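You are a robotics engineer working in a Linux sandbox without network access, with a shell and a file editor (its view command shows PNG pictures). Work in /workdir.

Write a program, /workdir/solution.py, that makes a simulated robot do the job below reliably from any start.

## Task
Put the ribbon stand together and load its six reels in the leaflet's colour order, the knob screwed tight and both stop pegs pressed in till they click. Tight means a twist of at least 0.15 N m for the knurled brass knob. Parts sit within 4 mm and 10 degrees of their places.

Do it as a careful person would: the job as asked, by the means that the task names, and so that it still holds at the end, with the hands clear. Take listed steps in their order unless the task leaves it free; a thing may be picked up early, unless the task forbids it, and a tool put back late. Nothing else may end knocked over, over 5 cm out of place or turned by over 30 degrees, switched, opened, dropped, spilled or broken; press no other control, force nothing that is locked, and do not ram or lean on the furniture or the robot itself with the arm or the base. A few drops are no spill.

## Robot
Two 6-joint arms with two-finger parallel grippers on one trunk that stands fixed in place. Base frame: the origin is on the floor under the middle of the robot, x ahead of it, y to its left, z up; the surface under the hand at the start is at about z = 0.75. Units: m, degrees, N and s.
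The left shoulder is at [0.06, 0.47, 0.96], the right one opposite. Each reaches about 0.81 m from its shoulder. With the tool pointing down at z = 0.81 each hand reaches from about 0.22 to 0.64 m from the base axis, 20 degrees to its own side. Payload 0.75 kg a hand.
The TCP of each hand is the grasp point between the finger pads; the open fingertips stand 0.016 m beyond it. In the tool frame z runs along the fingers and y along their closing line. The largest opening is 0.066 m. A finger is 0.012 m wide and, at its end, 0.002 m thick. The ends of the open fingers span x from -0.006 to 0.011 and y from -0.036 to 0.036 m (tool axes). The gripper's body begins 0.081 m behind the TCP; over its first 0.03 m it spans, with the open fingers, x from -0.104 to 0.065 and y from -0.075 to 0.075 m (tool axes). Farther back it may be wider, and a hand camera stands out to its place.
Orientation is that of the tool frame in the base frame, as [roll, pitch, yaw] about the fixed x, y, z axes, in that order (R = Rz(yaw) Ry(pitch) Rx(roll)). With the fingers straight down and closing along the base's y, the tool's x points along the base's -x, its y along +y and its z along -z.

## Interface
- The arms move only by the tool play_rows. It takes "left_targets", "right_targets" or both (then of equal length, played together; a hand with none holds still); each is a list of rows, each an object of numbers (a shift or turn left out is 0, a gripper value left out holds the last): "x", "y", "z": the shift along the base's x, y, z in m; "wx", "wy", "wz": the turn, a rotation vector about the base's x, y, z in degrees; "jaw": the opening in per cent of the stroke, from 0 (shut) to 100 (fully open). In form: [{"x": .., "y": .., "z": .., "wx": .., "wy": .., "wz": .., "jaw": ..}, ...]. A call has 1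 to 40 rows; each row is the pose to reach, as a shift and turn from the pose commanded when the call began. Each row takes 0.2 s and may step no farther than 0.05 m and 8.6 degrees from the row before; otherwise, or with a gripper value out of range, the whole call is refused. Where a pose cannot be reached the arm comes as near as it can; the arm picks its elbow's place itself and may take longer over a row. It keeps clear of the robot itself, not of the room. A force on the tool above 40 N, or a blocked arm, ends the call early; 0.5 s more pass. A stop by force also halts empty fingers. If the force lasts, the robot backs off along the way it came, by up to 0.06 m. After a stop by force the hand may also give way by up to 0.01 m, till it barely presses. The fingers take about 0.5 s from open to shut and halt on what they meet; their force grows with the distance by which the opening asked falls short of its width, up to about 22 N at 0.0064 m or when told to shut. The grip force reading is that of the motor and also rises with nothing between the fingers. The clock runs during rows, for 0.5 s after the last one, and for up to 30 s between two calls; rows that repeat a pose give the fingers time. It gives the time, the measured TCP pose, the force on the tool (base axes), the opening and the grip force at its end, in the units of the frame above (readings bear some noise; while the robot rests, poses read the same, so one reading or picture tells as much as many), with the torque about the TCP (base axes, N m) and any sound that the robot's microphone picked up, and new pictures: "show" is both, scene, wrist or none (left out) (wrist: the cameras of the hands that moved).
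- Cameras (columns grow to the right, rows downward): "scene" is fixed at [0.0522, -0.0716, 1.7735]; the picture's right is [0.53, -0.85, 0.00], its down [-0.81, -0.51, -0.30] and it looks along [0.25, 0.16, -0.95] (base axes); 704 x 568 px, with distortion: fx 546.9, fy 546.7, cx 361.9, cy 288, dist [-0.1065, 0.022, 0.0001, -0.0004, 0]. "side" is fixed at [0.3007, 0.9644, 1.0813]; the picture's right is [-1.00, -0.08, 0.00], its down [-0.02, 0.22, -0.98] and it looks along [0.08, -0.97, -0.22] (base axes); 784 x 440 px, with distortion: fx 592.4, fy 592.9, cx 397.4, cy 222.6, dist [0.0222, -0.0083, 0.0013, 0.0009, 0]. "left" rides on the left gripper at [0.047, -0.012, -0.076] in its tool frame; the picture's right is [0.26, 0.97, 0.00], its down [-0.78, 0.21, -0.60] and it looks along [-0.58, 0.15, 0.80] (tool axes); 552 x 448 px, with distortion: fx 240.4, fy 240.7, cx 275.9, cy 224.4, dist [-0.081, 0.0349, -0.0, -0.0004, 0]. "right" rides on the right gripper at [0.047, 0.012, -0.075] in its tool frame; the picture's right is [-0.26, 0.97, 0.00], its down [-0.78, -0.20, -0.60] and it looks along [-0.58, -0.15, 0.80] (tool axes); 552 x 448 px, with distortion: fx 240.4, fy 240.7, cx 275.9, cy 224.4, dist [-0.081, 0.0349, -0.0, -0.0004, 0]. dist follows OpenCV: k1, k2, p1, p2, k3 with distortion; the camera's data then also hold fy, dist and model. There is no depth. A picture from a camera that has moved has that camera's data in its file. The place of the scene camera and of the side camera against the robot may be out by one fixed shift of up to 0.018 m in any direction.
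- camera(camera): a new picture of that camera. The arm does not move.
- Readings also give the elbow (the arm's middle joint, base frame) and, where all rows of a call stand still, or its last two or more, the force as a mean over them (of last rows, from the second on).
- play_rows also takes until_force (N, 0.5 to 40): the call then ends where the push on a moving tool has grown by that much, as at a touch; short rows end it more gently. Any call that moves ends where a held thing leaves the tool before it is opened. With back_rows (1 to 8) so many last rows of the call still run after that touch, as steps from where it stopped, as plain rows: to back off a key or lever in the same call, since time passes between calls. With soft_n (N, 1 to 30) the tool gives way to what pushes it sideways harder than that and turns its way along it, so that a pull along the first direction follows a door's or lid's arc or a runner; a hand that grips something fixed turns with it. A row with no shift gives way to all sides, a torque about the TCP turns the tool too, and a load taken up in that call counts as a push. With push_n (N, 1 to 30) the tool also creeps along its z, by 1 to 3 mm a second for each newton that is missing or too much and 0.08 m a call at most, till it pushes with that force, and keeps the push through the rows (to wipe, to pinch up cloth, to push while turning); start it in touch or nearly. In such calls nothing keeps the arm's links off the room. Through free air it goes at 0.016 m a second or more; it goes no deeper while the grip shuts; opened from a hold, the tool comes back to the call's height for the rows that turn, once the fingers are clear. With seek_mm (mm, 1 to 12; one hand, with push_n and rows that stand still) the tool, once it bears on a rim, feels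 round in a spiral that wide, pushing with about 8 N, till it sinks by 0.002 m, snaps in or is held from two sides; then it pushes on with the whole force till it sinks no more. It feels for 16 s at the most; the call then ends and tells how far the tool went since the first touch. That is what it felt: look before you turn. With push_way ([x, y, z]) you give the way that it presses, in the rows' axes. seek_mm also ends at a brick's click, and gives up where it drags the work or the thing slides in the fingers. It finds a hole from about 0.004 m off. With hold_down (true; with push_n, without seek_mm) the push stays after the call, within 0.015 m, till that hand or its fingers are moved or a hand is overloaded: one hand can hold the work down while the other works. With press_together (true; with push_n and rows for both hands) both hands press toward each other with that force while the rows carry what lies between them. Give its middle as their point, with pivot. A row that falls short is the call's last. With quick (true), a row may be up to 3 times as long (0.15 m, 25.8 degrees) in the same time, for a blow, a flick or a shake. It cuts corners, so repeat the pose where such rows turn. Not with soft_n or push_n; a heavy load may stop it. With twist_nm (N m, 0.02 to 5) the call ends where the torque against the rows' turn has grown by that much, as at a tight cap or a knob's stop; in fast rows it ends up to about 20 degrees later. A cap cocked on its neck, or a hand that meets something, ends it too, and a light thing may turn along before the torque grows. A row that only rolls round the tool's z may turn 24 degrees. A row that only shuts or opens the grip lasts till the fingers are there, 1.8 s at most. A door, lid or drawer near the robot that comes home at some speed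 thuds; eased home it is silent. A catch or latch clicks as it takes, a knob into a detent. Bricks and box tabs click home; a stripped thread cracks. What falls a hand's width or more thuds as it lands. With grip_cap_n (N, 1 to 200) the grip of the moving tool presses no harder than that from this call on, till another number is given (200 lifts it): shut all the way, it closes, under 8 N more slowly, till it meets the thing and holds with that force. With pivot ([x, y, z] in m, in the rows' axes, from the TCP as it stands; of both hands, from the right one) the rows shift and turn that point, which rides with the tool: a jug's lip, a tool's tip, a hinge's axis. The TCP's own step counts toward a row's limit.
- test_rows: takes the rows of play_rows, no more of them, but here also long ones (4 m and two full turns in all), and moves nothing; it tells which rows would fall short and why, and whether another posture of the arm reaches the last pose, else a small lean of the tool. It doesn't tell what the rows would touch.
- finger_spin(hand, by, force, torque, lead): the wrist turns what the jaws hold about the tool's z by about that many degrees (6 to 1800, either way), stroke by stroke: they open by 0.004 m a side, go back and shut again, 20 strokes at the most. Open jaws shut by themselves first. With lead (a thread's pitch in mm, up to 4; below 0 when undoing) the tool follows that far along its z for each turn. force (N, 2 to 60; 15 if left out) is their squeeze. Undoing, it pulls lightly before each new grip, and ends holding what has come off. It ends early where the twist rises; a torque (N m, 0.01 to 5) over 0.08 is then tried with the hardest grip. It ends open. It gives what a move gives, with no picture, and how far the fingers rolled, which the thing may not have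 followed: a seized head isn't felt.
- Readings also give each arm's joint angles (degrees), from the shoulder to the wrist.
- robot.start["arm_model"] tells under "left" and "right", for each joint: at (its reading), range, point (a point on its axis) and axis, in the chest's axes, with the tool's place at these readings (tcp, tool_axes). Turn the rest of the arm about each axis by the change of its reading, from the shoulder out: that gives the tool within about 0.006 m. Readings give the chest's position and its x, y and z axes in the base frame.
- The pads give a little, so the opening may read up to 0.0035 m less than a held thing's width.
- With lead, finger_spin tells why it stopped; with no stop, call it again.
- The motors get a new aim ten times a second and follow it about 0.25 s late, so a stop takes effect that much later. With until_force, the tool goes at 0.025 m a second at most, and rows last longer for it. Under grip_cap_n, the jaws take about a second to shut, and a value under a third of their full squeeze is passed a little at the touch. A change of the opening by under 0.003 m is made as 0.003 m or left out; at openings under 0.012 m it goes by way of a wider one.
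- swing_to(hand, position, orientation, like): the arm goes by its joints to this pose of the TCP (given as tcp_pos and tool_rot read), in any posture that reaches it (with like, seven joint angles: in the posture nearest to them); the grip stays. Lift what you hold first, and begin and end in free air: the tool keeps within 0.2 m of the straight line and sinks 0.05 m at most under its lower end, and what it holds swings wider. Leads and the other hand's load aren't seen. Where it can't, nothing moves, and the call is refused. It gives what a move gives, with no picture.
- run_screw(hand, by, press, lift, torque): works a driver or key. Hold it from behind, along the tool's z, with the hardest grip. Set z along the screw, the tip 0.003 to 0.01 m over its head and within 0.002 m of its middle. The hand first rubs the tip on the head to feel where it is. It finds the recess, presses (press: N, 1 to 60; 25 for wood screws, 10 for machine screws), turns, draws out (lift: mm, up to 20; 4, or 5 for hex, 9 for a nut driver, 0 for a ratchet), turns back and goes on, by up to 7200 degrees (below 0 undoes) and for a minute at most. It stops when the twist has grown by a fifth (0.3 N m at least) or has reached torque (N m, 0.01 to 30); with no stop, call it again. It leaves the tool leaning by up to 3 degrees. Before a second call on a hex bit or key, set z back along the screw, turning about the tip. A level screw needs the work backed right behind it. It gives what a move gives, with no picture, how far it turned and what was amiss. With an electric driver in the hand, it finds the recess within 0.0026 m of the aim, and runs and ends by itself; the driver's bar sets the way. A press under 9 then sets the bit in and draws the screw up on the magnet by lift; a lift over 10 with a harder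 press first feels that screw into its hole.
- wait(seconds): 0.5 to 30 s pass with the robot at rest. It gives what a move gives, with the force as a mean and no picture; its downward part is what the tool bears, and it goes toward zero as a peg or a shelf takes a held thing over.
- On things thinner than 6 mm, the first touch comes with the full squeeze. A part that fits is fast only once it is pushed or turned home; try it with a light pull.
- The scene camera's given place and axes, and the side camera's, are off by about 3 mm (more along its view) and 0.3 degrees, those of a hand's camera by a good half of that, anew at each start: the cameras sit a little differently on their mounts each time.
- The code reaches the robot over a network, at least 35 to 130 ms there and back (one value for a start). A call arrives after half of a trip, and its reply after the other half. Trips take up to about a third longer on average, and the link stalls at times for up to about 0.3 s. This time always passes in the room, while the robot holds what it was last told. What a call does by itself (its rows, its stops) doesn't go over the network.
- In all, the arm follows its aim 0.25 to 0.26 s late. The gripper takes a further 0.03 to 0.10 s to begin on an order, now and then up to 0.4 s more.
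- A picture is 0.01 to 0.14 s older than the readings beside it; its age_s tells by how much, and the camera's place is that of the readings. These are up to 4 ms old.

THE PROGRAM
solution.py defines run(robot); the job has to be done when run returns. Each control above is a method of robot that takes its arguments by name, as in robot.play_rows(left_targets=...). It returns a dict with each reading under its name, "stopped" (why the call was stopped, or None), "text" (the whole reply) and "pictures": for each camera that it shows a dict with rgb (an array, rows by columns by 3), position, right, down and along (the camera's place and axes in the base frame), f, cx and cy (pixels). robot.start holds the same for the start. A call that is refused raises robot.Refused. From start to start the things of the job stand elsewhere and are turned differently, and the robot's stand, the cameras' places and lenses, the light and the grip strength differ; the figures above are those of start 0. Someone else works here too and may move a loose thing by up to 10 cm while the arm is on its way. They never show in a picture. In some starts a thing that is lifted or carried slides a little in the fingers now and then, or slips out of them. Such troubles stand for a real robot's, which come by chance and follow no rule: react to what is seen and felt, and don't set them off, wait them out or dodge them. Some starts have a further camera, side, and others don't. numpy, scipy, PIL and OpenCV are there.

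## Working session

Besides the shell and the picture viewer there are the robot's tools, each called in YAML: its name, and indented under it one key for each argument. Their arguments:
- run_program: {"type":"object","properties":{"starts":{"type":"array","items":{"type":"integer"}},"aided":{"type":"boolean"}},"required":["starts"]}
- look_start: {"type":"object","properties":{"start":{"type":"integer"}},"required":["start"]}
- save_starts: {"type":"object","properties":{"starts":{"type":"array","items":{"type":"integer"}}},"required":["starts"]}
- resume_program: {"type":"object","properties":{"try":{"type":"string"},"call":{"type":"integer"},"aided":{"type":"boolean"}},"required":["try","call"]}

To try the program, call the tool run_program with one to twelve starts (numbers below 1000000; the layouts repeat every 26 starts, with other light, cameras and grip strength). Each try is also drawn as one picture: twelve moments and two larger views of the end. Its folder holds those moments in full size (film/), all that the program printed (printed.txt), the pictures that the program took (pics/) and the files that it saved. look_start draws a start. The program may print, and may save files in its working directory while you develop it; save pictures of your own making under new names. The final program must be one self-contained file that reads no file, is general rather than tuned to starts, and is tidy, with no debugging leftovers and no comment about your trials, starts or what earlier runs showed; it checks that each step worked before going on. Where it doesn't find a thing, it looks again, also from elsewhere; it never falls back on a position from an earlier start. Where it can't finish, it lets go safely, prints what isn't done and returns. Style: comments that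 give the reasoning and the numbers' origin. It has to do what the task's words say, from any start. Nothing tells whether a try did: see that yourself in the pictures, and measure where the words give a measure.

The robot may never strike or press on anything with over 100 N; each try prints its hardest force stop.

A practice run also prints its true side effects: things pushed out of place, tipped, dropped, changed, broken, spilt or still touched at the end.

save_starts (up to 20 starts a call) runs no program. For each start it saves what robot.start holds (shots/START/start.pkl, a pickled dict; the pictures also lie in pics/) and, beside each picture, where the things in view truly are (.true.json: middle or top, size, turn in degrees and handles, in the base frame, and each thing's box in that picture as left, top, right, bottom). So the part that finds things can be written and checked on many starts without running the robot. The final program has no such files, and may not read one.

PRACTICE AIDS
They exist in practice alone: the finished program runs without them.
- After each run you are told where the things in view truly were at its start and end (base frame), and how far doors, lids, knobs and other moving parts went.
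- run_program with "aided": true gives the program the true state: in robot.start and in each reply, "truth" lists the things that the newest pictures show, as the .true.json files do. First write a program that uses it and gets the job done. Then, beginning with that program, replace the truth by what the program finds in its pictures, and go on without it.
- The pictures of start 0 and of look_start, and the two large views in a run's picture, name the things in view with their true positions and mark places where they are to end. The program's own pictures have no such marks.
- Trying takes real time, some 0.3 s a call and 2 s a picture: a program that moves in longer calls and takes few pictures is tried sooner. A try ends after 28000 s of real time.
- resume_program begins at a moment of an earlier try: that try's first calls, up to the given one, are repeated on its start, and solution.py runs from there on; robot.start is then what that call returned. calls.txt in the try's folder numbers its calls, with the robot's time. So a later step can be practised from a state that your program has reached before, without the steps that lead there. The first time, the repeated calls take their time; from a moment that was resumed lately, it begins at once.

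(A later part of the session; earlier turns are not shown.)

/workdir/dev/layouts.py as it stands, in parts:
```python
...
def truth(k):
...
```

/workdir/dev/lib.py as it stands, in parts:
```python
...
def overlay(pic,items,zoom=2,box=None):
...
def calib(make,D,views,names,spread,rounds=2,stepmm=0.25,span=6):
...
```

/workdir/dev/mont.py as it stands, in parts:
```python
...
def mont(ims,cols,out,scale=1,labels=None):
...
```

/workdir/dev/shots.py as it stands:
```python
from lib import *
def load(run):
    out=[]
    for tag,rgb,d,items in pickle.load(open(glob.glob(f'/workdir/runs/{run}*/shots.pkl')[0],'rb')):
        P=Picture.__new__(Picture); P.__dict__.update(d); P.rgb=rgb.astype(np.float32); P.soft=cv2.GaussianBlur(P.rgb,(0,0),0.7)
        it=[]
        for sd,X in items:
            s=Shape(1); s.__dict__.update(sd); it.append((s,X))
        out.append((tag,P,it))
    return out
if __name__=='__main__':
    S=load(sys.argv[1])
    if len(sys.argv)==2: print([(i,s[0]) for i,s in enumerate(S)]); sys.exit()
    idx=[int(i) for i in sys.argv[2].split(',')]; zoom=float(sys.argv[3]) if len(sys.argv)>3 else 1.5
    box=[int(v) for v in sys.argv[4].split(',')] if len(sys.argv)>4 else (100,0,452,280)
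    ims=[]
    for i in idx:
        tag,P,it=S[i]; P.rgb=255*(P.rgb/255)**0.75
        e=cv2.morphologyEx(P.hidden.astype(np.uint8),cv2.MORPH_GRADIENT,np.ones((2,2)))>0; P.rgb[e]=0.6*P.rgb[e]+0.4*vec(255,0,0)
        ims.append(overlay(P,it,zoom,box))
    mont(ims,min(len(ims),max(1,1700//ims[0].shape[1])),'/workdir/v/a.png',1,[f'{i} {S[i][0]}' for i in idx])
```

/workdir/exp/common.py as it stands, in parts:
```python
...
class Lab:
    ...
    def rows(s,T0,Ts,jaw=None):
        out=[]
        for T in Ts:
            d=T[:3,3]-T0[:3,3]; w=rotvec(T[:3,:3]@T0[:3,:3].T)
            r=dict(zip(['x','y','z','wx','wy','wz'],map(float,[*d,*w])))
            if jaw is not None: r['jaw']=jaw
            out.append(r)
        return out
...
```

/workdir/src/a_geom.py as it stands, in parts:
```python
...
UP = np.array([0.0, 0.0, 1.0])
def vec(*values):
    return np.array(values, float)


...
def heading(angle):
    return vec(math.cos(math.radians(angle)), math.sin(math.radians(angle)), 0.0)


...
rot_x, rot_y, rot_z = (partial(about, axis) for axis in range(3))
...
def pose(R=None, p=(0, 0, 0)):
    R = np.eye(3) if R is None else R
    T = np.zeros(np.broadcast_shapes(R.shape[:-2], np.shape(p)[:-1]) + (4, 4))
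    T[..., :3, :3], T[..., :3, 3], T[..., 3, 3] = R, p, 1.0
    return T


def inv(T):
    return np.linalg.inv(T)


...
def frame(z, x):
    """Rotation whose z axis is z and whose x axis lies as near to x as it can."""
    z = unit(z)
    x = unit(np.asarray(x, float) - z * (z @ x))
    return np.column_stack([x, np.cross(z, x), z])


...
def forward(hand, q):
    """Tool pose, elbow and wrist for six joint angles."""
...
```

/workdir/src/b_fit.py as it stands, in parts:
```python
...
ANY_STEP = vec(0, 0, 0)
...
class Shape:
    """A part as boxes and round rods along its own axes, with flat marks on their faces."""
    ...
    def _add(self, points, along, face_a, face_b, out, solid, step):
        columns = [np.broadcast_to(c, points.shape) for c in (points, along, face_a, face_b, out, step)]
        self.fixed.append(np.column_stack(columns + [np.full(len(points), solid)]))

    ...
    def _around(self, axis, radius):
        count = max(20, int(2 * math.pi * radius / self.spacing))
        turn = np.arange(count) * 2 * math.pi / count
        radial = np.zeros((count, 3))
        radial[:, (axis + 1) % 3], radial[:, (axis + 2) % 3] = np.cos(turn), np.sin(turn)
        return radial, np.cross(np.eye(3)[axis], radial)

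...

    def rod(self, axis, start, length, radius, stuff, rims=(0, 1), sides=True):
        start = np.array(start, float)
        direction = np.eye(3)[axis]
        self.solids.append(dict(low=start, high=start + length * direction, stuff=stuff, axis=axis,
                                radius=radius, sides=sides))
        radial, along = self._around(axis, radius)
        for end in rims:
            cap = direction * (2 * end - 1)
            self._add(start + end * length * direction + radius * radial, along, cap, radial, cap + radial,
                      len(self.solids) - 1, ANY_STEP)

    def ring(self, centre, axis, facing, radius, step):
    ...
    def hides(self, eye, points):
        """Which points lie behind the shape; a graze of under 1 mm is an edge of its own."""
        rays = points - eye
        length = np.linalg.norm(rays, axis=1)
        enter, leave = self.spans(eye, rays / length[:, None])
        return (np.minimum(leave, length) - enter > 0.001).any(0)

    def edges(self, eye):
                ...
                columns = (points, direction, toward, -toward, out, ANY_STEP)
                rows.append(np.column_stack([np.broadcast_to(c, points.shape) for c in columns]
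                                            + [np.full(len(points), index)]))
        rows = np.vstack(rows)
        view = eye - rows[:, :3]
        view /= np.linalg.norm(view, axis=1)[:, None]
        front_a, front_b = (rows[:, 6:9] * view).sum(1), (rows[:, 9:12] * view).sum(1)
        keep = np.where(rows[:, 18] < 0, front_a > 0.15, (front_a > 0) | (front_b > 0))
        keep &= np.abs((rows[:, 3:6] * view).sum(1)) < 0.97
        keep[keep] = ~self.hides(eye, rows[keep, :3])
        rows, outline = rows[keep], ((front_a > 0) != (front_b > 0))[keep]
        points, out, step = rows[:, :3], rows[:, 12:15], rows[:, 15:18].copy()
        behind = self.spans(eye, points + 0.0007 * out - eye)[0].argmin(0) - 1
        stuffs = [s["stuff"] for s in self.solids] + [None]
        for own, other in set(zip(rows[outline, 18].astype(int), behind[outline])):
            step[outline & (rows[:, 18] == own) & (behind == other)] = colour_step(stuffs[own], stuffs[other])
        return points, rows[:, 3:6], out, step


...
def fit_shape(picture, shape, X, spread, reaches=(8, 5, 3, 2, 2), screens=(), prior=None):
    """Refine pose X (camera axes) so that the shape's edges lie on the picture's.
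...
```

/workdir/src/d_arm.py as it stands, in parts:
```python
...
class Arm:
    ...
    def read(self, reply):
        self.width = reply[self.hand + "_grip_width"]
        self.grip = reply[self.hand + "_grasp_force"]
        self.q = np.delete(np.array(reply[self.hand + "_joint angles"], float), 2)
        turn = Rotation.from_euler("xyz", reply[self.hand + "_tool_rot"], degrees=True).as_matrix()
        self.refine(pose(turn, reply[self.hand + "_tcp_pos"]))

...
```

```bash
cd /workdir && cat exp/e10.py exp/e11.py exp/e13.py exp/e15.py; ls runs | tail -30; ls runs/024_start24 runs/025_start24
```

```text
def level(S): return pose(rot_z(bearing(S[:3,0])),S[:3,3])
def levelat(S,h):
    p=apply(S,(0,0,h)); return pose(rot_z(bearing(S[:3,0])),p-(0,0,h))
def job(c,L,R):
    c.park(R); c.calibrate(L); S=c.W['stand']; sh=stand_shape()
    S=c.see(L,sh,S,vec(1.5,1.5,3,.01,.01,.005),30,tag='stand')
    B=c.W['cross bar']; along=lambda B:bearing(B[:3,0]) if abs(wrap(bearing(B[:3,0])+90))<90 else bearing(B[:3,0])+180
    at=(0.004,0,0.013)
    c.go(L,tool(B[:3,3]+(0,0,0.05),along(B),at=at),jaw=0.04)
    B=c.see(L,BAR,B,vec(1,1.5,5,.01,.01,.005),tag='bar'); st(c,L,tool(B[:3,3]+(0,0,0.018),along(B),at=at),within=0.001)
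    B=c.see(L,BAR,B,vec(1,1.5,5,.01,.01,.005),tag='bar'); at=(0.004,0,0.0155); L.glide(tool(B[:3,3],along(B),at=at),0.004); print('down',(inv(L.tool())@B)[:3,3]*1000)
    L.set_jaw(0,4); print('w',L.width,L.grip); H=inv(L.tool())@B
    L.glide(shifted(L.tool(),(0,0,0.04)))
    B=c.see(L,BAR,L.tool()@H,vec(2,8,2,.004,.002,.003),tag='held'); H=inv(L.tool())@B; print('H',H[:3,3]*1000,rotvec(H[:3,:3]))
    flip=pose(rot_z(0 if S[:3,0]@B[:3,0]>0 else 180))
    goal=lambda h,y=0:S@pose(None,(0,y,STUD_TOP+0.008+h))@flip@inv(H)
    L.glide(shifted(L.tool(),(0,0,0.14)),0.02)
    c.go(L,goal(0.02),skip=['cross bar'])
    for h,y in ((0.012,0.022),(0.012,-0.022),(0.004,0),(0.004,0)):
        st(c,L,goal(h,y),tip=H[:3,3],within=0.001 if y else 0.0004)
        P=L.look(); B=c.see(L,BAR,L.tool()@H,vec(2,8,2,.004,.002,.003),0,P=P,tag='held'); H=inv(L.tool())@B
        S2=c.see(L,sh,levelat(S,.13),vec(.5,.5,3,.01,.01,.005),10,[(BAR,c.F.X)],P,tag='stand'); print('  top',apply(S2,(0,0,.135))*1000,'rel',(inv(S2)@B)[:3,3]*1000,rotvec((inv(S2)@B@flip)[:3,:3]),'H',H[:3,3]*1000)
        if y: S=levelat(S2,.13)
    for h in (-0.004,-0.016,-0.026,-0.030):
        L.glide(goal(h),0.003); print(c.n,'lag',(L.tool()-goal(h))[:3,3]*1000,c.reply['left_ft_force'])
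        P=L.look(); B=c.see(L,BAR,L.tool()@H,vec(2,8,2,.004,.002,.003),0,P=P,tag='held')
        S2=c.see(L,sh,S,vec(.5,.5,3,.01,.01,.005),10,[(BAR,c.F.X)],P,tag='stand'); print('  rel',(inv(S2)@B)[:3,3]*1000,rotvec((inv(S2)@B@flip)[:3,:3]))
    L.relax(); L.set_jaw(0.035); L.glide(shifted(L.tool(),(0,0,0.04)),jaw=0.05)
    S=c.W['stand']=c.see(L,stand_shape(True),S,vec(.5,.5,3,.01,.01,.005),10,tag='done'); c.W['cross bar']=S@pose(None,(0,0,BAR_AXIS))
    print('BAR DONE',c.n)
_bar=job
def job(c,L,R):
    if c.robot.start.get('t',1)==0: _bar(c,L,R)
    S=c.W['stand']; sh=stand_shape(True)
    K=c.W['knob']; K=pose(None,K[:3,3]); at=(0.001,0,0.011)
    out=bearing(K[:3,3]-shoulder('left'))
    c.go(L,tool(K[:3,3]+(0,0,0.04),out,at=at),jaw=0.045)
    for h in (0.015,0.0):
        K=c.see(L,KNOB,K,vec(1,1,.1,.01,.01,.002),tag='knob'); st(c,L,tool(K[:3,3]+(0,0,h),out,at=at))
    K=c.see(L,KNOB,K,vec(1,1,.1,.01,.01,.002),tag='knob'); print('before',(inv(L.tool())@K)[:3,3]*1000)
    L.set_jaw(0,4); print('w',L.width,L.grip); H=inv(L.tool())@K
    L.glide(shifted(L.tool(),(0,0,0.04)))
    K=c.see(L,KNOB,L.tool()@H,vec(2,2,.1,.003,.003,.002),tag='held'); H=inv(L.tool())@K; print('H',H[:3,3]*1000,rotvec(H[:3,:3]))
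    L.glide(shifted(L.tool(),(0,0,0.14)),0.02)
    yaw=bearing(S[:3,3]-shoulder('left'))
    goal=lambda h,b=0:tool(apply(S,(0,0,STUD_TOP+0.008+h))-b*heading(yaw+90),yaw,at=H[:3,3])
    c.go(L,goal(0.02),skip=['knob'])
    for h,b in ((0.012,0.025),(0.012,-0.025),(0.004,0),(0.004,0)):
        st(c,L,goal(h,b),tip=H[:3,3],within=0.001 if b else 0.0004)
        P=L.look(); K=c.see(L,KNOB,L.tool()@H,vec(2,2,.1,.002,.002,.002),0,P=P,tag='held'); H=inv(L.tool())@K
        S2=c.see(L,sh,S,vec(.5,.5,3,.01,.01,.005),10,[(KNOB,c.F.X)],P,tag='stand'); print('  top',apply(S2,(0,0,.135))*1000,'rel',(inv(S2)@K)[:3,3]*1000,'H',H[:3,3]*1000)
        if b: S=levelat(S2,.13)
    for h in (0.0,-0.003,-0.006):
        L.swing(L.aims([L.posture(goal(h))])[0]); print(c.n,'lag',(L.tool()-goal(h))[:3,3]*1000,c.reply['left_ft_force'])
        P=L.look(); K=c.see(L,KNOB,L.tool()@H,vec(2,2,.1,.002,.002,.002),0,P=P,tag='held')
        S2=c.see(L,sh,S,vec(.5,.5,3,.01,.01,.005),10,[(KNOB,c.F.X)],P,tag='stand'); print('  rel',(inv(S2)@K)[:3,3]*1000)
    c.W['stand']=S; c.W['knob']=K; print('KNOB ON',c.n)
    for k in range(3):
        print(L.q); r=c.call('finger_spin',hand='left',by=720,lead=1.0); print(L.q,L.width)
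        P=L.look(); K=c.see(L,KNOB,K,vec(2,2,.1,.002,.002,.004),5,P=P,tag='held')
        S2=c.see(L,sh,S,vec(.5,.5,3,.01,.01,.005),10,[(KNOB,c.F.X)],P,tag='stand'); print('  rel',(inv(S2)@K)[:3,3]*1000,'tool',(inv(S2)@L.tool())[:3,3]*1000)
def roll(a,to,step=20,**kw):
    n=int(abs(to-a.aim[5])/step)+1; first=a.aim.copy(); out=None
    cmds=[first+vec(0,0,0,0,0,(to-first[5])*(k+1)/n) for k in range(n)]
    per=min(38,int(170/step))
    for i in range(0,n,per):
        out=a.play(cmds[i:i+per],**kw)
        if out['stopped']: break
    return out
def job(c,L,R):
    K=pose(None,(0.494,0.206,0.888))
    def knob():
        nonlocal K
        P=L.look()
        F=max((fit_shape(P,KNOB,inv(P.place)@shifted(K,(0,0,dz)),vec(1,1,.1,.003,.003,.003),(7,5,3,2,2)) for dz in (-.002,0,.002)),key=lambda f:f.share); K=pose(None,(P.place@F.X)[:3,3]); c.note('k',P,[(KNOB,F.X)])
        return f'{F.share:.2f} {(inv(L.tool())@K)[:3,3]*1000}'
    def rel():
        t=c.robot.camera(camera='scene')['truth']; k=[x for x in t if 'knurled' in x['name']][0]; s=[x for x in t if 'stand base' in x['name']][0]
        return f"rel {wrap(k['yaw']-s['yaw'])} stand {s['yaw']} {s['centre'][:2]} knob {k['foot_top_z']}"
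    for n in range(3):
        roll(L,165)
        for k in range(2 if n==0 else 1):
            print(knob()); T=pose(frame(-UP,L.tool()[:3,0]),K[:3,3]+(0,0,0.0135)); st(c,L,T,tip=vec(0,0,0.0135))
        L.set_jaw(0); print(c.n,'shut',knob(),rel())
        for to in (85,5,-75,-160):
            r=roll(L,to,10,push_n=10,twist_nm=0.2); print(round(L.q[5]),r['t'],'tq',r['left_wrist_torque'],'F',r['left_ft_force'],knob(),rel())
            if r['stopped']: break
        if r['stopped']: break
        L.relax(); L.set_jaw(0.033)
    print('STOP',c.n)
    for k in range(4):
        r=roll(L,L.aim[5]-4,1.5,push_n=12); print(round(L.q[5],1),r['t'],'tq',r['left_wrist_torque'],'F',r['left_ft_force'],knob(),rel())
    L.relax(); L.set_jaw(0.04); print(rel()); L.glide(shifted(L.tool(),(0,0,0.05))); print(tr(c,'knob','stand base','cross'))
def probe(c,a,T):
    s=forward(a.hand,a.aim)[0]; row=dict(zip(("x","y","z","wx","wy","wz"),map(float,np.r_[T[:3,3]-s[:3,3],rotvec(T[:3,:3]@s[:3,:3].T)])))
    return c.robot.test_rows(**{a.hand+'_targets':[row]})['text']
def aligned(T0,H,point,axis):
    z=T0[:3,:3]@H[:3,2]; R=turn_onto(z*np.sign(z@axis),axis)@T0[:3,:3]; return pose(R,point-R@H[:3,3])
def keepout(c,L):
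    out=[]
    for y,z,yaw,tilt,td in ((.1,.775,0,0,0),(.1,.775,-90,0,0),(.1,.775,-45,0,0),(.1,.775,-170,0,0),(.1,.775,-135,0,0),(.1,.775,0,30,0),(.1,.775,-45,30,-45),(.1,.775,-90,30,-90),(.1,.775,-170,30,-170),
        (.1,.81,-90,0,0),(.1,.84,-90,0,0),(.1,.86,-90,0,0),(.1,.88,-90,0,0),(.0,.775,-90,0,0),(.25,.775,-90,0,0),(.25,.775,0,0,0),(.1,.775,-90,-30,-90),(.1,.775,0,-20,0),(.1,.775,0,45,0),(.6,.775,0,0,0)):
        lo,hi=0.15,0.40
        for k in range(7):
            m=(lo+hi)/2; t=probe(c,L,tool((m,y,z),yaw,tilt,td))
            if 'body' in t: lo=m
            else: hi=m; last=t
        out.append((tool((hi,y,z),yaw,tilt,td),L.width)); print(y,z,yaw,tilt,td,round(hi,3),last[:10])
    pickle.dump(out,open('keep.pkl','wb'))
def load(c,L,name,x,tau,release=0.090):
    S=c.W['stand']; sh=stand_shape(True,True,c.on); W=pose(None,c.W[name][:3,3]); at=(0.004,0,0.0085)
    ob=c.obst([name]); best=[]
    for hd in range(-180,180,15):
        q=L.posture(tool(W[:3,3],hd,tau,hd,at),10)
        if q is not None: best.append((min(ob.clearance(L.balls(q,0.066)[16:]),0.02)-abs(q[3])*1e-4-abs(q[5])*2e-5,hd))
    hd=max(best)[1]; G=lambda back:tool(W[:3,3],hd,tau,hd,(0.004,0,0.0085+back))
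    c.go(L,G(0.07),jaw=0.066)
    W=c.see(L,REEL,W,vec(1,1,.1,.02,.02,.002),30,tag='reel'); st(c,L,G(0.03),way=G(0)[:3,2],within=0.001)
    W=c.see(L,REEL,pose(None,W[:3,3]),vec(1,1,.1,.005,.005,.002),6,tag='reel'); st(c,L,G(0),way=G(0)[:3,2],within=0.001)
    L.set_jaw(0,4); print('w',L.width,L.grip); H=inv(L.tool())@W
    L.glide(shifted(L.tool(),(0,0,0.04)))
    def held(P=None):
        nonlocal H
        V=c.see(L,REEL,L.tool()@H,vec(8,8,.1,.004,.004,.004),0,P=P,tag='held'); H=inv(L.tool())@V; print('  H',H[:3,3]*1000,H[:3,2]); return V
    held(); L.load=np.array([(*H[:3,3],0.03)]); end=np.sign(x)
    inward=lambda:-end*S[:3,0]
    goal=lambda x,z=0:aligned(tool((0,0,0),bearing(inward())+180,90-tau,bearing(inward())),H,apply(S,(end*x,0,BAR_AXIS+z)),inward())
    c.go(L,goal(0.16,0),skip=[name]); print('q',L.q)
    def both(tag):
        nonlocal S
        P=L.look(); V=held(P); S=c.see(L,sh,levelat(S,.12),vec(.5,.5,3,.01,.01,.005),12,[(REEL,c.F.X)],P,tag=tag); r=inv(S)@V; print('  rel',r[:3,3]*1000-(0,0,123),r[:3,2],'F',c.reply['left_ft_force']); S=levelat(S,.12)
    both('peek'); st(c,L,goal(0.132),tip=H[:3,3],way=inward(),within=0.0007); both('front')
    for xx in (0.118,0.104,release):
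        L.glide(goal(xx),0.003); both('in')
    L.set_jaw(0.066); L.load=NO_LOAD; W=L.tool()@H
    tip=(0.0094,0,0.016); push=lambda x:tool(apply(S,(end*x,0,BAR_AXIS)),bearing(inward())+180,90-tau,bearing(inward()),tip)
    L.glide(push(release+0.012+0.015)); print(tr(c,name,'stand base'))
    L.set_jaw(0.024)
    def onbar(W):
        nonlocal S
        P=L.look(); W=c.see(L,REEL,W,vec(2,2,.1,.002,.002,.005),8,P=P,tag='on'); S=c.see(L,sh,levelat(S,.12),vec(.5,.5,3,.01,.01,.005),12,[(REEL,c.F.X)],P,tag='st'); r=inv(S)@W; print('  rel',r[:3,3]*1000-(0,0,123),r[:3,2],tr(c,name,'stand base')); S=levelat(S,.12)
    onbar(W)
    L.glide(push(abs(x)+0.012),0.004); print('tip',apply(inv(S)@L.tool(),tip)*1000); onbar(S@pose(rot_y(90),(x,0,BAR_AXIS-0.001)))
    L.glide(push(0.135),0.008); onbar(S@pose(rot_y(90),(x,0,BAR_AXIS-0.001))); c.on.append(x); c.W['stand']=S; c.W[name]=S@pose(rot_y(90),(x,0,BAR_AXIS))
def job(c,L,R):
    keepout(c,L); c.on=[]
    load(c,L,'yellow',0.028,28); print('DONE',c.n)
003_start1
004_start0
005_start0
006_start14
007_start2
008_start14
009_start14
010_start14
011_start14
012_start14
013_start0
013_start10
013_start23
014_start0
014_start10
014_start14
015_start14
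016_start24
017_start24
018_start24
019_start24
020_start24
021_start24
022_start24
023_start24
024_start24
025_start24
runs/024_start24:
calls.txt
film
film.png
pics
printed.txt
shots.pkl
solution.py
state.pkl
swings.txt

runs/025_start24:
calls.txt
film
film.png
pics
printed.txt
shots.pkl
solution.py
state.pkl
swings.txt
```

View /workdir/start0/pics/000_scene.png

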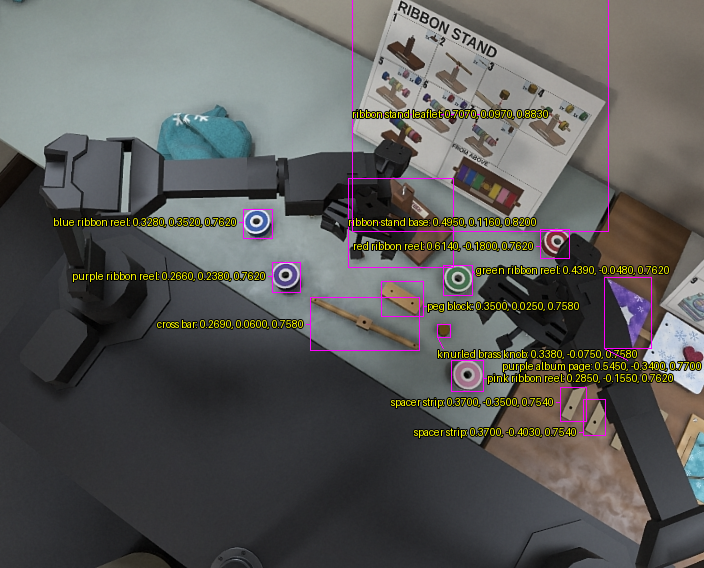

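```bash
cd /workdir && cat runs/025_start24/printed.txt | head -50; python3 dev/shots.py 025; python3 dev/shots.py 024; cat dev/c_parts.py
```

```text
[-0.94 -0.    0.34]
3 see held share 0.51 n 12 off [ 0.74 -2.93 -0.53] [ 5.29  0.99 -1.01]
  H [ 1.81  0.27 13.9 ] [ 0.9   0.02 -0.43]
q [-3.23 44.34 72.08 55.41 94.31 62.05]
6 see held share 0.42 n 11 off [-1.44 -0.85 -1.19] [ 2.18 -0.38 -0.01]
  H [ 1.23  1.41 15.5 ] [ 0.92  0.01 -0.39]
6 see peek share 0.91 n 135 off [-0.45 -0.93 -0.65] [-0.91 -0.07  0.14]
  tip [18.47  1.67 13.19] [-0.06 -0.02  1.  ] F [-4.0, 0.4, 1.9]
11   settle True in 5 [ 0.07 -0.2   0.26] 0.17
12 see held share 0.36 n 9 off [0.56 1.02 1.74] [ 0.15  0.98 -0.  ]
  H [ 2.39  1.16 13.78] [ 0.92 -0.   -0.39]
12 see above share 0.85 n 128 off [ 0.7  -1.15  2.43] [-0.34 -0.21 -0.03]
  tip [2.09 1.05 2.32] [-0.   -0.02  1.  ] F [-11.0, -0.1, 1.2]
16   settle True in 4 [-0.04  0.02 -0.78] 0.29
17 see held share 0.33 n 8 off [-0.08  0.01 -0.15] [-0.06  0.41 -0.  ]
  H [ 2.25  1.24 13.85] [ 0.92 -0.01 -0.4 ]
17 see above share 0.82 n 120 off [ 0.36 -0.63  0.65] [-0.02 -0.27 -0.05]
  tip [0.94 1.21 0.3 ] [ 0.01 -0.01  1.  ] F [0.8, 0.4, 2.0]
ABOVE 17
19 see held share 0.49 n 17 off [-0.93 -0.2  -0.69] [ 1.02  2.29 -0.05]
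  H [ 1.78  2.09 14.5 ] [ 0.92 -0.05 -0.39]
19 see in share 0.81 n 115 off [ 0.6  -0.05  0.16] [-0.16 -0.28  0.02]
  tip [ 0.04  1.94 -0.9 ] [ 0.01 -0.05  1.  ] F [2.2, 0.5, 4.2]
ribbon stand b [0.496, 0.205, 0.82] y75 t0 [0.75, 0.891] stop peg [0.525, 0.307, 0.892] y72 t3 [0.879, 0.906] stop peg [0.438, -0.095, 0.756] y15 t90 [0.75, 0.763]
21 see held share 0.47 n 16 off [-0.32 -0.97 -1.19] [ 0.69 -0.01 -0.04]
  H [ 1.04  2.18 15.88] [ 0.92 -0.06 -0.38]
21 see in share 0.78 n 110 off [ 0.93 -0.3   0.19] [-0.18 -0.25 -0.  ]
  tip [-0.93  1.98 -2.26] [ 0.02 -0.06  1.  ] F [2.5, 1.7, 6.2]
ribbon stand b [0.496, 0.205, 0.82] y75 t0 [0.75, 0.891] stop peg [0.525, 0.307, 0.892] y72 t2 [0.879, 0.906] stop peg [0.438, -0.095, 0.756] y15 t90 [0.75, 0.763]
23 see held share 0.45 n 14 off [-0.43 -1.46 -1.41] [ 1.23  0.01 -0.07]
  H [ 0.24  2.29 17.79] [ 0.93 -0.06 -0.36]
23 see in share 0.76 n 103 off [ 0.62 -0.5  -0.39] [-0.43 -0.26  0.01]
  tip [-2.43  1.72 -3.07] [ 0.01 -0.06  1.  ] F [4.0, 1.6, 10.5]
ribbon stand b [0.496, 0.205, 0.82] y75 t0 [0.75, 0.891] stop peg [0.525, 0.308, 0.892] y73 t1 [0.879, 0.906] stop peg [0.438, -0.095, 0.756] y15 t90 [0.75, 0.763]
IN 23
[(0, 'held'), (1, 'held'), (2, 'peek'), (3, 'held'), (4, 'above'), (5, 'held'), (6, 'above'), (7, 'held'), (8, 'in'), (9, 'held'), (10, 'in'), (11, 'held'), (12, 'in')]
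[(0, 'peg'), (1, 'peg'), (2, 'peg')]
from lib import *
def bar(d):
    s=Shape(0.0015)
    s.box((-d['hx'],-d['hy'],-d['hz']),(d['hx'],d['hy'],d['hz']),'beech')
    for sg in (-1,1):
        s.rod(0,(d['hx'] if sg>0 else -d['e'],0,0),d['e']-d['hx'],d['r'],'beech',rims=())
        s.rod(0,(d['e'] if sg>0 else -d['L'],0,0),d['L']-d['e'],d['r2'],'beech',rims=(int(sg>0),),sides=False)
        s.ring((sg*d['px'],0,d['pz']),2,1,d['pr'],LIGHTER)
    s.ring((0,0,d['hz']),2,1,d['hr'],LIGHTER)
    return s
DB=dict(hx=0.012,hy=0.010,hz=0.008,e=0.110,L=0.113,r=0.006,r2=0.004,px=0.104,pz=0.0058,pr=0.002,hr=0.003)
def reel(d):
    s=Shape(0.0015)
    s.rod(2,(0,0,-0.012),0.024,d['R'],'card',sides=False,rims=(1,))
    s.ring((0,0,0.012),2,1,d['r1'],LIGHTER);s.ring((0,0,0.012),2,1,d['r2'],-LIGHTER);s.ring((0,0,0.012),2,1,d['r3'],LIGHTER)
    return s
DR=dict(R=0.027,r1=0.023,r2=0.013,r3=0.007)
def peg(d):
    s=Shape(0.001)
    s.rod(2,(0,0,0),d['h'],d['R'],'walnut'); s.rod(2,(0,0,-d['l']),d['l'],d['r'],'steel',rims=(0,))
    return s
DP=dict(R=0.0063,h=0.016,l=0.011,r=0.0016)
def knob(d):
    s=Shape(0.0015); s.rod(2,(0,0,0),d['h'],d['R'],'brass'); return s
DK=dict(R=0.0112,h=0.0165)
def lying(yaw,p): return pose(frame(heading(yaw),UP),p)
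if __name__=='__main__':
  log=handlog('005_start0'); ims=[]
  E={'left':rot((-2,0.5,4.8)),'right':np.eye(3)}
  def get(tags,S,Ws,spread):
    out=[]
    for tag,c,p,r,_ in log:
        if tag not in tags or c not in Ws: continue
        P=Picture(p);darkmask(P); T=readT(r,c); C=pose(E[c]@T[:3,:3],T[:3,3])@inv(T)@P.place
        best=None
        for W in Ws[c]:
          for X in slide_search(P,S,inv(C)@W,36,count=3):
            F=fit_shape(P,S,X,spread,(8,6,4,3,2,2))
            if best is None or F.amount>best.amount: best=F
        print(tag,c,round(best.share,2),round(best.amount)); out.append((P,best.X))
    return out
  v=get(['bar','barend','block'],bar(DB),{'left':[pose(rot_z(-83),(0.269,0.06,0.758))]},vec(2,3,5,.01,.01,.01))
  calib(bar,DB,v,['hx','hy','r','px','pr','hr','e','r2','pz'],vec(2,3,5,.01,.01,.01),stepmm=0.3,span=4)
  ims+=[overlay(v[2][0],[(bar(DB),v[2][1])],6,(240,110,340,210)),overlay(v[3][0],[(bar(DB),v[3][1])],6,(230,110,330,210))]
  v=get(['reel'],reel(DR),{'left':[pose(None,(0.27,0.251,0.762))],'right':[pose(None,(0.285,-0.155,0.762))]},vec(3,3,.1,.01,.01,.01))
  calib(reel,DR,v,['r1','r2','r3'],vec(3,3,.1,.01,.01,.01))
  ims+=[cv2.resize(overlay(v[0][0],[(reel(DR),v[0][1])],5,'auto'),(600,600))]
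  v=get(['peg'],peg(DP),{'left':[lying(a,(0.378,0.145,0.7565)) for a in range(0,360,20)],'right':[lying(a,(0.427,-0.214,0.7565)) for a in range(0,360,20)]},vec(15,3,.1,.005,.01,.01))
  calib(peg,DP,v,['h','l','r'],vec(15,3,.1,.005,.01,.01))
  ims+=[cv2.resize(overlay(v[i][0],[(peg(DP),v[i][1])],9,'auto'),(600,600)) for i in (0,3)]
  v=get(['knob'],knob(DK),{'right':[pose(None,(0.338,-0.075,0.75))]},vec(2,2,.1,.01,.01,.005))
  calib(knob,DK,v,['h'],vec(2,2,.1,.01,.01,.005))
  ims+=[cv2.resize(overlay(v[i][0],[(knob(DK),v[i][1])],9,'auto'),(600,600)) for i in (2,)]
  mont(ims,3,'v/b.png',0.8)
```

```bash
cd /workdir && cat > dev/t_p.py <<'E'
from shots import *
S=load('025'); S2=load('024'); ims=[]
for tag,P,it in [S2[1],S2[2],S[0],S[2],S[6],S[8]]:
    im=(255*(P.rgb/255)**0.7).astype(np.uint8)[:,:,::-1]
    ims.append(cv2.resize(im[120:250,190:330],None,fx=4,fy=4,interpolation=cv2.INTER_CUBIC))
mont(ims,3,'v/a.png')
E
python3 dev/t_p.py
```

```text
(no output)
```

View /workdir/v/a.png

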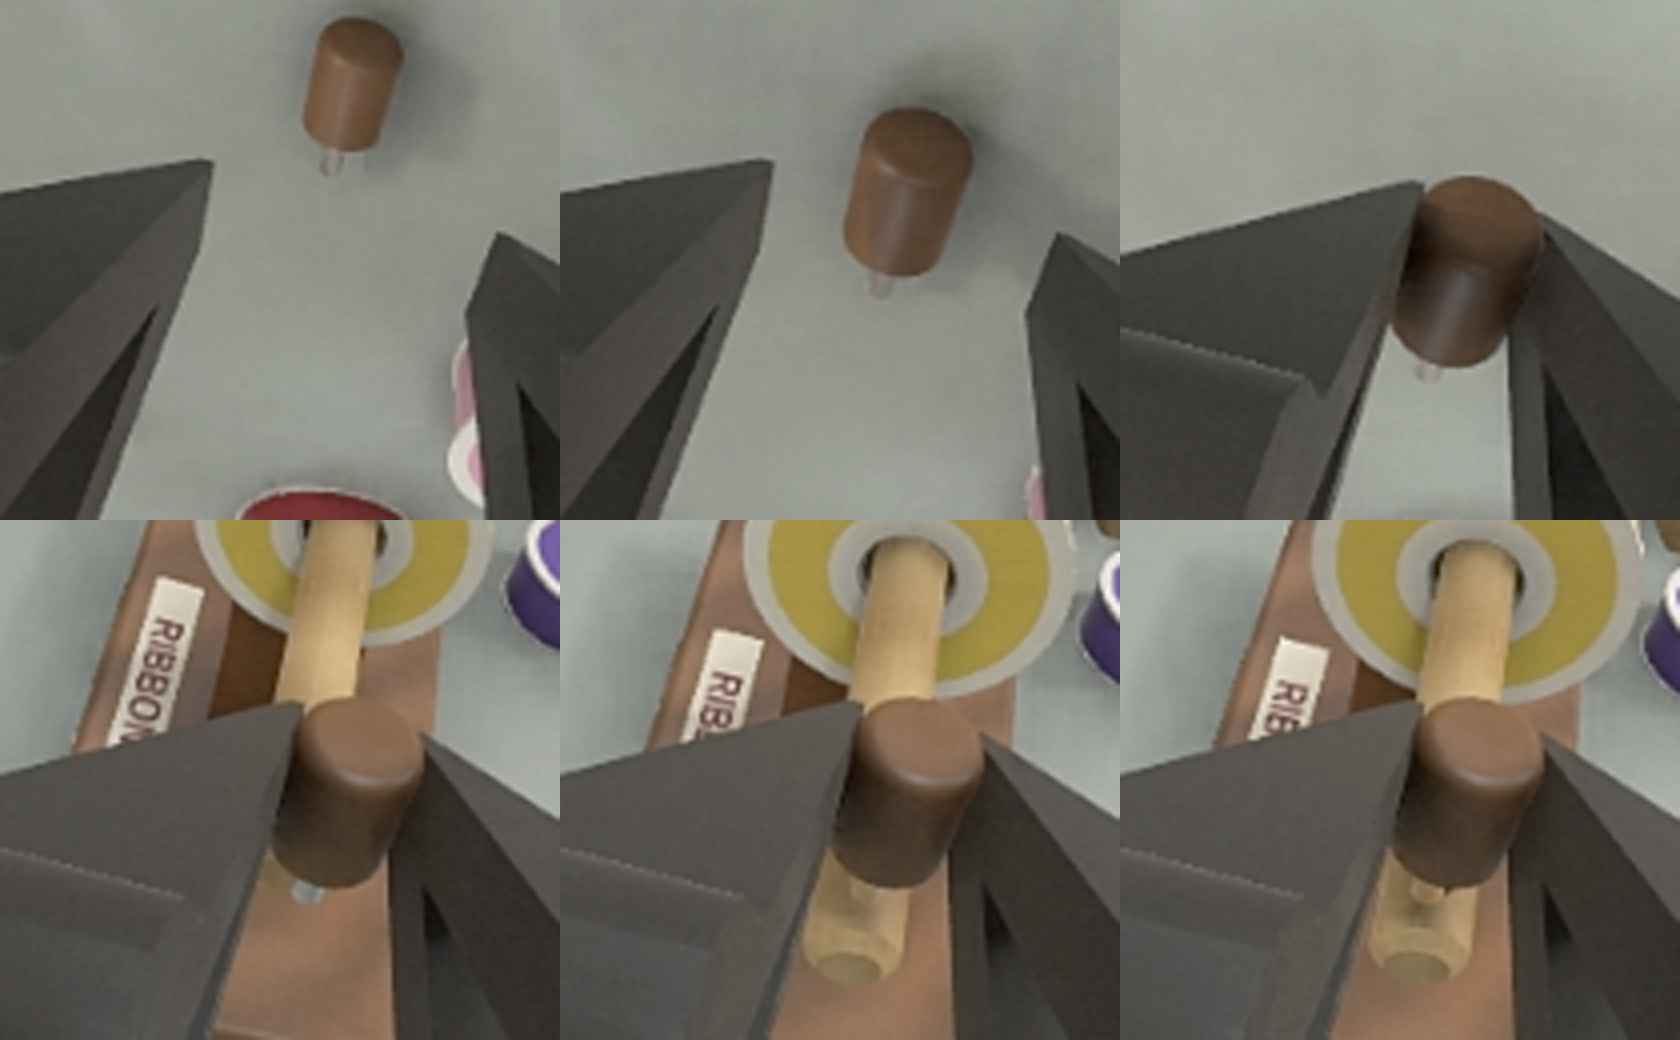

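```bash
cd /workdir && python3 - <<'E'
import re
p='src/b_fit.py'; s=open(p).read()
s=s.replace('''    def rod(self, axis, start, length, radius, stuff, rims=(0, 1), sides=True):
        start = np.array(start, float)
        direction = np.eye(3)[axis]
        self.solids.append(dict(low=start, high=start + length * direction, stuff=stuff, axis=axis,
                                radius=radius, sides=sides))
        radial, along = self._around(axis, radius)
        for end in rims:
            cap = direction * (2 * end - 1)
            self._add(start + end * length * direction + radius * radial, along, cap, radial, cap + radial,
                      len(self.solids) - 1, ANY_STEP)
''','''    def rod(self, axis, start, length, radius, stuff, rims=(0, 1), sides=True, rounded=0.0):
        """Rounded rims lie that much further in, and show as an edge only in outline."""
        start = np.array(start, float)
        direction = np.eye(3)[axis]
        self.solids.append(dict(low=start, high=start + length * direction, stuff=stuff, axis=axis,
                                radius=radius, sides=sides, rounded=rounded))
        radial, along = self._around(axis, radius)
        for end in rims:
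            cap = direction * (2 * end - 1)
            points = start + end * length * direction + radius * radial - rounded * (cap + radial)
            self._add(points, along, cap, radial, cap + radial, len(self.solids) - 1, ANY_STEP)
''')
s=s.replace('''        keep &= np.abs((rows[:, 3:6] * view).sum(1)) < 0.97
        keep[keep] = ~self.hides(eye, rows[keep, :3])
''','''        keep &= np.abs((rows[:, 3:6] * view).sum(1)) < 0.97
        rounded = np.array([s.get("rounded", 0.0) for s in self.solids] + [0.0])[rows[:, 18].astype(int)]
        keep &= (rounded == 0) | (front_a * front_b < 0)
        keep[keep] = ~self.hides(eye, (rows[:, :3] + rounded[:, None] * rows[:, 12:15])[keep])
''')
s=s.replace("points + 0.0007 * out - eye","points + 0.001 * out - eye")
open(p,'w').write(s)
E
cat > dev/t_p.py <<'E'
from shots import *
S=load('025'); S2=load('024'); S3=load('023'); print([(i,s[0]) for i,s in enumerate(S3)])
def peg(d):
    s=Shape(0.0007)
    s.rod(2,(0,0,-d['h']/2),d['h'],d['R'],'walnut',rounded=d['c']); s.rod(2,(0,0,-d['h']/2-d['l']),d['l'],d['r'],'steel',rims=(0,),rounded=0.0001)
    return s
D=dict(R=0.0065,h=0.016,l=0.011,r=0.0015,c=0.0003)
v=[]
for tag,P,it in [S2[0],S2[1],S2[2],S[0],S[1],S[3],S[5]]:
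    P.hidden[:]=False
    X=it[0][1]
    F=max((fit_shape(P,peg(D),X@pose(rot_y(a)),vec(15,15,.1,.005,.005,.005),(5,4,3,2,2,2)) for a in (-10,0,10)),key=lambda f:f.share); v.append((P,F.X)); print(tag,F.share,F.amount,(P.place@F.X)[:3,3],(P.place@F.X)[:3,2])
calib(peg,D,v,['h','l','r','c'],vec(15,15,.1,.005,.005,.005),rounds=3,stepmm=0.2,span=5)
ims=[]
for P,X in v:
    print((P.place@X)[:3,3],(P.place@X)[:3,2],X[:3,3])
    P.rgb=255*(P.rgb/255)**0.7
    ims.append(cv2.resize(overlay(P,[(peg(D),X)],7,'auto'),(400,480)))
mont(ims,4,'v/a.png')
E
python3 dev/t_p.py
```

```text
[(0, 'reel'), (1, 'reel'), (2, 'held'), (3, 'held'), (4, 'peek'), (5, 'held'), (6, 'front'), (7, 'held'), (8, 'in'), (9, 'held'), (10, 'in'), (11, 'held'), (12, 'in'), (13, 'on'), (14, 'st'), (15, 'on'), (16, 'st'), (17, 'on'), (18, 'st')]
peg 0.9930621866617836 35.90531721662025 [0.4707 0.0249 0.7563] [-0.2435  0.9669  0.076 ]
peg 0.9819077198877171 34.706886882186026 [0.4702 0.0251 0.7567] [-0.2248  0.9719  0.0692]
peg 0.9870207445744384 43.57544075019225 [0.4701 0.0258 0.758 ] [-0.2338  0.9714  0.0411]
held 0.7916348936414007 38.90595637071559 [0.4714 0.0228 0.7904] [-0.197   0.9799  0.032 ]
held 0.38809337098577024 18.925489314627672 [0.5263 0.324  0.9096] [-0.0198 -0.1207  0.9925]
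held 0.36837558086703626 16.95108194575018 [0.5207 0.3047 0.8976] [ 0.172  -0.0382  0.9844]
held 0.3877841474920138 17.851851766342104 [0.5208 0.304  0.8964] [0.0797 0.0244 0.9965]
{'R': 6.5, 'h': 16.6, 'l': 11.0, 'r': 1.9, 'c': 0.3}
{'R': 6.5, 'h': 16.5, 'l': 10.9, 'r': 2.0, 'c': 0.3}
{'R': 6.5, 'h': 16.43, 'l': 10.97, 'r': 1.93, 'c': 0.3}
[0.4716 0.0241 0.7548] [-0.2563  0.9636  0.0756] [ 0.0007 -0.044   0.1472]
[0.4704 0.0244 0.7558] [-0.2275  0.9686  0.1005] [ 0.0009 -0.0518  0.1487]
[0.4702 0.0252 0.7574] [-0.2334  0.9698  0.0709] [-0.     -0.0268  0.1146]
[0.4714 0.0227 0.7903] [-0.2033  0.9764  0.0725] [-0.0003 -0.0148  0.0989]
[0.5275 0.326  0.9119] [ 0.0222 -0.0503  0.9985] [-0.0003 -0.0149  0.0991]
[0.5204 0.3042 0.8969] [ 0.1777 -0.0167  0.9839] [ 0.0012 -0.0172  0.1063]
[0.5206 0.3036 0.8957] [0.0736 0.0551 0.9958] [ 0.0005 -0.0163  0.1057]
```

View /workdir/v/a.png

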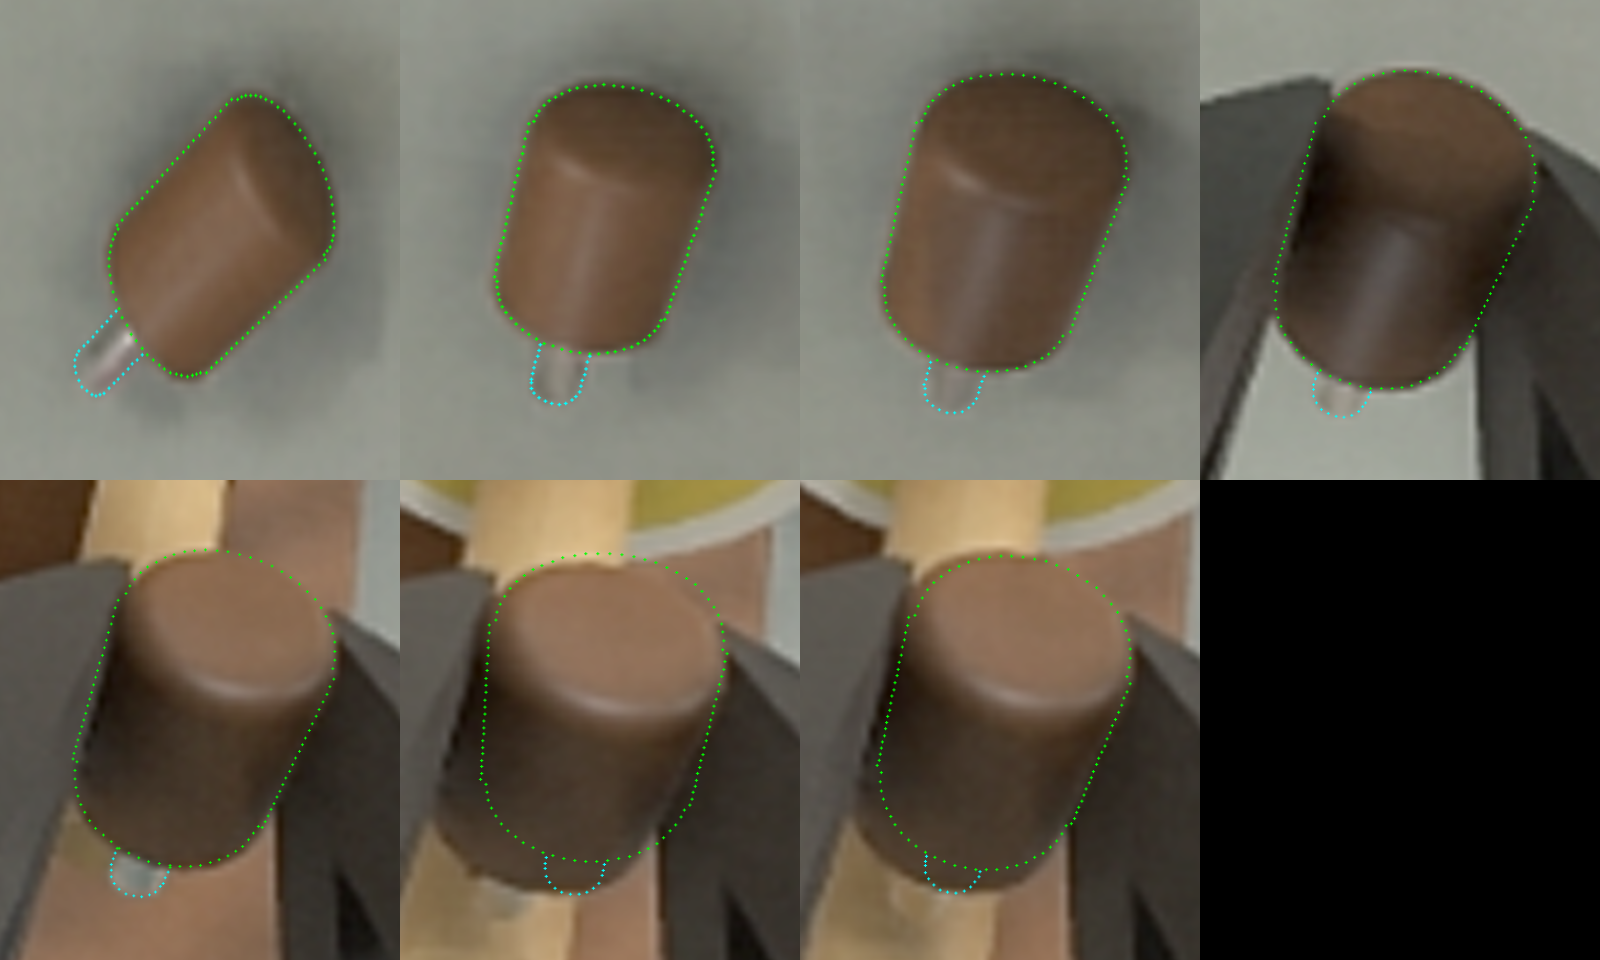

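```bash
cd /workdir && cat > dev/t_p.py <<'E'
from shots import *
S=load('025'); S2=load('024')
def peg(d):
    s=Shape(0.0007)
    s.rod(2,(0,0,-d['h']/2),d['h'],d['R'],'walnut',rounded=d['c']); s.rod(2,(0,0,-d['h']/2-d['l']),d['l'],d['r'],'steel',rims=(0,),rounded=d['c2'])
    return s
D=dict(R=0.0065,h=0.016,l=0.011,r=0.0018,c=0.0003,c2=0.0002)
v=[]; sp=vec(15,.1,.1,.005,.005,.005)
for tag,P,it in [S2[0],S2[1],S2[2],S[0]]:
    P.hidden[:]=False
    W=P.place@it[0][1]; W=pose(frame(heading(103),UP),W[:3,3])
    F=fit_shape(P,peg(D),inv(P.place)@W,sp,(5,4,3,2,2,2)); v.append((P,F.X)); print(tag,F.share,F.amount,(P.place@F.X)[:3,3],(P.place@F.X)[:3,2])
calib(peg,D,v,['h','l','r','c'],sp,rounds=3,stepmm=0.2,span=5)
ims=[]
for P,X in v:
    print((P.place@X)[:3,3],(P.place@X)[:3,2],(P.place@X)[:3,3]*0+(inv(forward('left',P.q)[0])@forward('left',P.q)[0])[:3,3],X[:3,3], np.sqrt(np.diag(fit_shape(P,peg(D),X,vec(15,15,.1,.005,.005,.005),(2,)).covariance))*(57,57,57,1e3,1e3,1e3))
    P.rgb=255*(P.rgb/255)**0.7
    ims.append(cv2.resize(overlay(P,[(peg(D),X)],7,'auto'),(400,480)))
S=load('016'); print([(i,s[0]) for i,s in enumerate(S)])
def knob(d):
    s=Shape(0.001); s.rod(2,(0,0,-d['h']/2),d['h'],d['R'],'brass',rounded=d['c']); return s
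DK=dict(R=0.0115,h=0.017,c=0.0005); v=[]; sp=vec(.3,.3,.1,.005,.005,.005)
for i in (24,25,26,27):
    tag,P,it=S[i]; 
    W=pose(None,(P.place@it[0][1])[:3,3]); F=fit_shape(P,knob(DK),inv(P.place)@W,sp,(5,4,3,2,2,2)); v.append((P,F.X)); print(tag,F.share,F.amount,(P.place@F.X)[:3,3])
calib(knob,DK,v,['h','c'],sp,rounds=3,stepmm=0.2,span=4)
for P,X in v:
    print((P.place@X)[:3,3]); P.rgb=255*(P.rgb/255)**0.7
    ims.append(cv2.resize(overlay(P,[(knob(DK),X)],7,'auto'),(400,480)))
mont(ims,4,'v/a.png')
E
python3 dev/t_p.py; python3 -c "
import sys; sys.path.insert(0,'dev')
from layouts import *
print(truth(24)['knob'][:3,3])"
```

```text
peg 0.9523467338281555 34.939487943469416 [0.4707 0.0249 0.7562] [-0.2205  0.9754  0.    ]
peg 0.9588557250462834 34.31991319655291 [0.4703 0.0248 0.7561] [-0.222  0.975  0.   ]
peg 0.9509316796890838 42.40017129882578 [0.4702 0.0254 0.7575] [-0.2285  0.9735 -0.    ]
held 0.771971789244054 38.179716994725254 [0.4715 0.0224 0.7899] [-0.192   0.9814  0.    ]
{'R': 6.5, 'h': 15.0, 'l': 10.2, 'r': 1.8, 'c': 0.1, 'c2': 0.2}
{'R': 6.5, 'h': 15.4, 'l': 10.4, 'r': 1.8, 'c': 0.2, 'c2': 0.2}
{'R': 6.5, 'h': 15.53, 'l': 10.27, 'r': 1.87, 'c': 0.2, 'c2': 0.2}
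[0.4708 0.0249 0.7562] [-0.2214  0.9752  0.0004] [0. 0. 0.] [ 0.0007 -0.0435  0.1454] [2.0713 3.861  0.0995 1.0205 0.5081 0.6848]
[0.4703 0.0247 0.756 ] [-0.2216  0.9751  0.0003] [0. 0. 0.] [ 0.0009 -0.0518  0.1484] [0.8816 2.8143 0.0995 1.1273 0.1207 0.8305]
[0.4702 0.0254 0.7574] [-0.2277  0.9737  0.0001] [0. 0. 0.] [ 0.     -0.0268  0.1145] [0.6973 1.8582 0.0995 0.656  0.0902 0.5799]
[0.4715 0.0224 0.7899] [-0.1931  0.9812  0.    ] [0. 0. 0.] [-0.0003 -0.015   0.0994] [0.6657 1.6406 0.0995 0.6844 0.1562 0.6679]
[(0, 'cal'), (1, 'cal'), (2, 'cal'), (3, 'stand'), (4, 'bar'), (5, 'bar'), (6, 'held'), (7, 'held'), (8, 'stand'), (9, 'held'), (10, 'stand'), (11, 'held'), (12, 'stand'), (13, 'held'), (14, 'stand'), (15, 'held'), (16, 'stand'), (17, 'held'), (18, 'stand'), (19, 'held'), (20, 'stand'), (21, 'held'), (22, 'stand'), (23, 'done'), (24, 'knob'), (25, 'knob'), (26, 'knob'), (27, 'held'), (28, 'held'), (29, 'stand'), (30, 'held'), (31, 'stand'), (32, 'held'), (33, 'stand'), (34, 'held'), (35, 'stand'), (36, 'held'), (37, 'stand'), (38, 'held'), (39, 'stand'), (40, 'held'), (41, 'stand'), (42, 'held'), (43, 'stand'), (44, 'held'), (45, 'stand'), (46, 'held'), (47, 'stand')]
knob 0.9261933261157053 46.440367851221886 [0.4115 0.0619 0.7571]
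knob 0.9324711568181487 56.36192367896139 [0.4115 0.062  0.7568]
knob 0.9574987185020901 65.47417446953827 [0.4118 0.0623 0.7564]
held 1.0 38.87245777296179 [0.4106 0.0615 0.7962]
{'R': 11.5, 'h': 17.8, 'c': 0.1}
{'R': 11.5, 'h': 17.4, 'c': -0.2}
{'R': 11.5, 'h': 17.13, 'c': -0.13}
[0.4138 0.0603 0.7493]
[0.4139 0.0603 0.7505]
[0.4142 0.0606 0.7509]
[0.4131 0.0597 0.7905]
[0.413 0.062 0.758]
```

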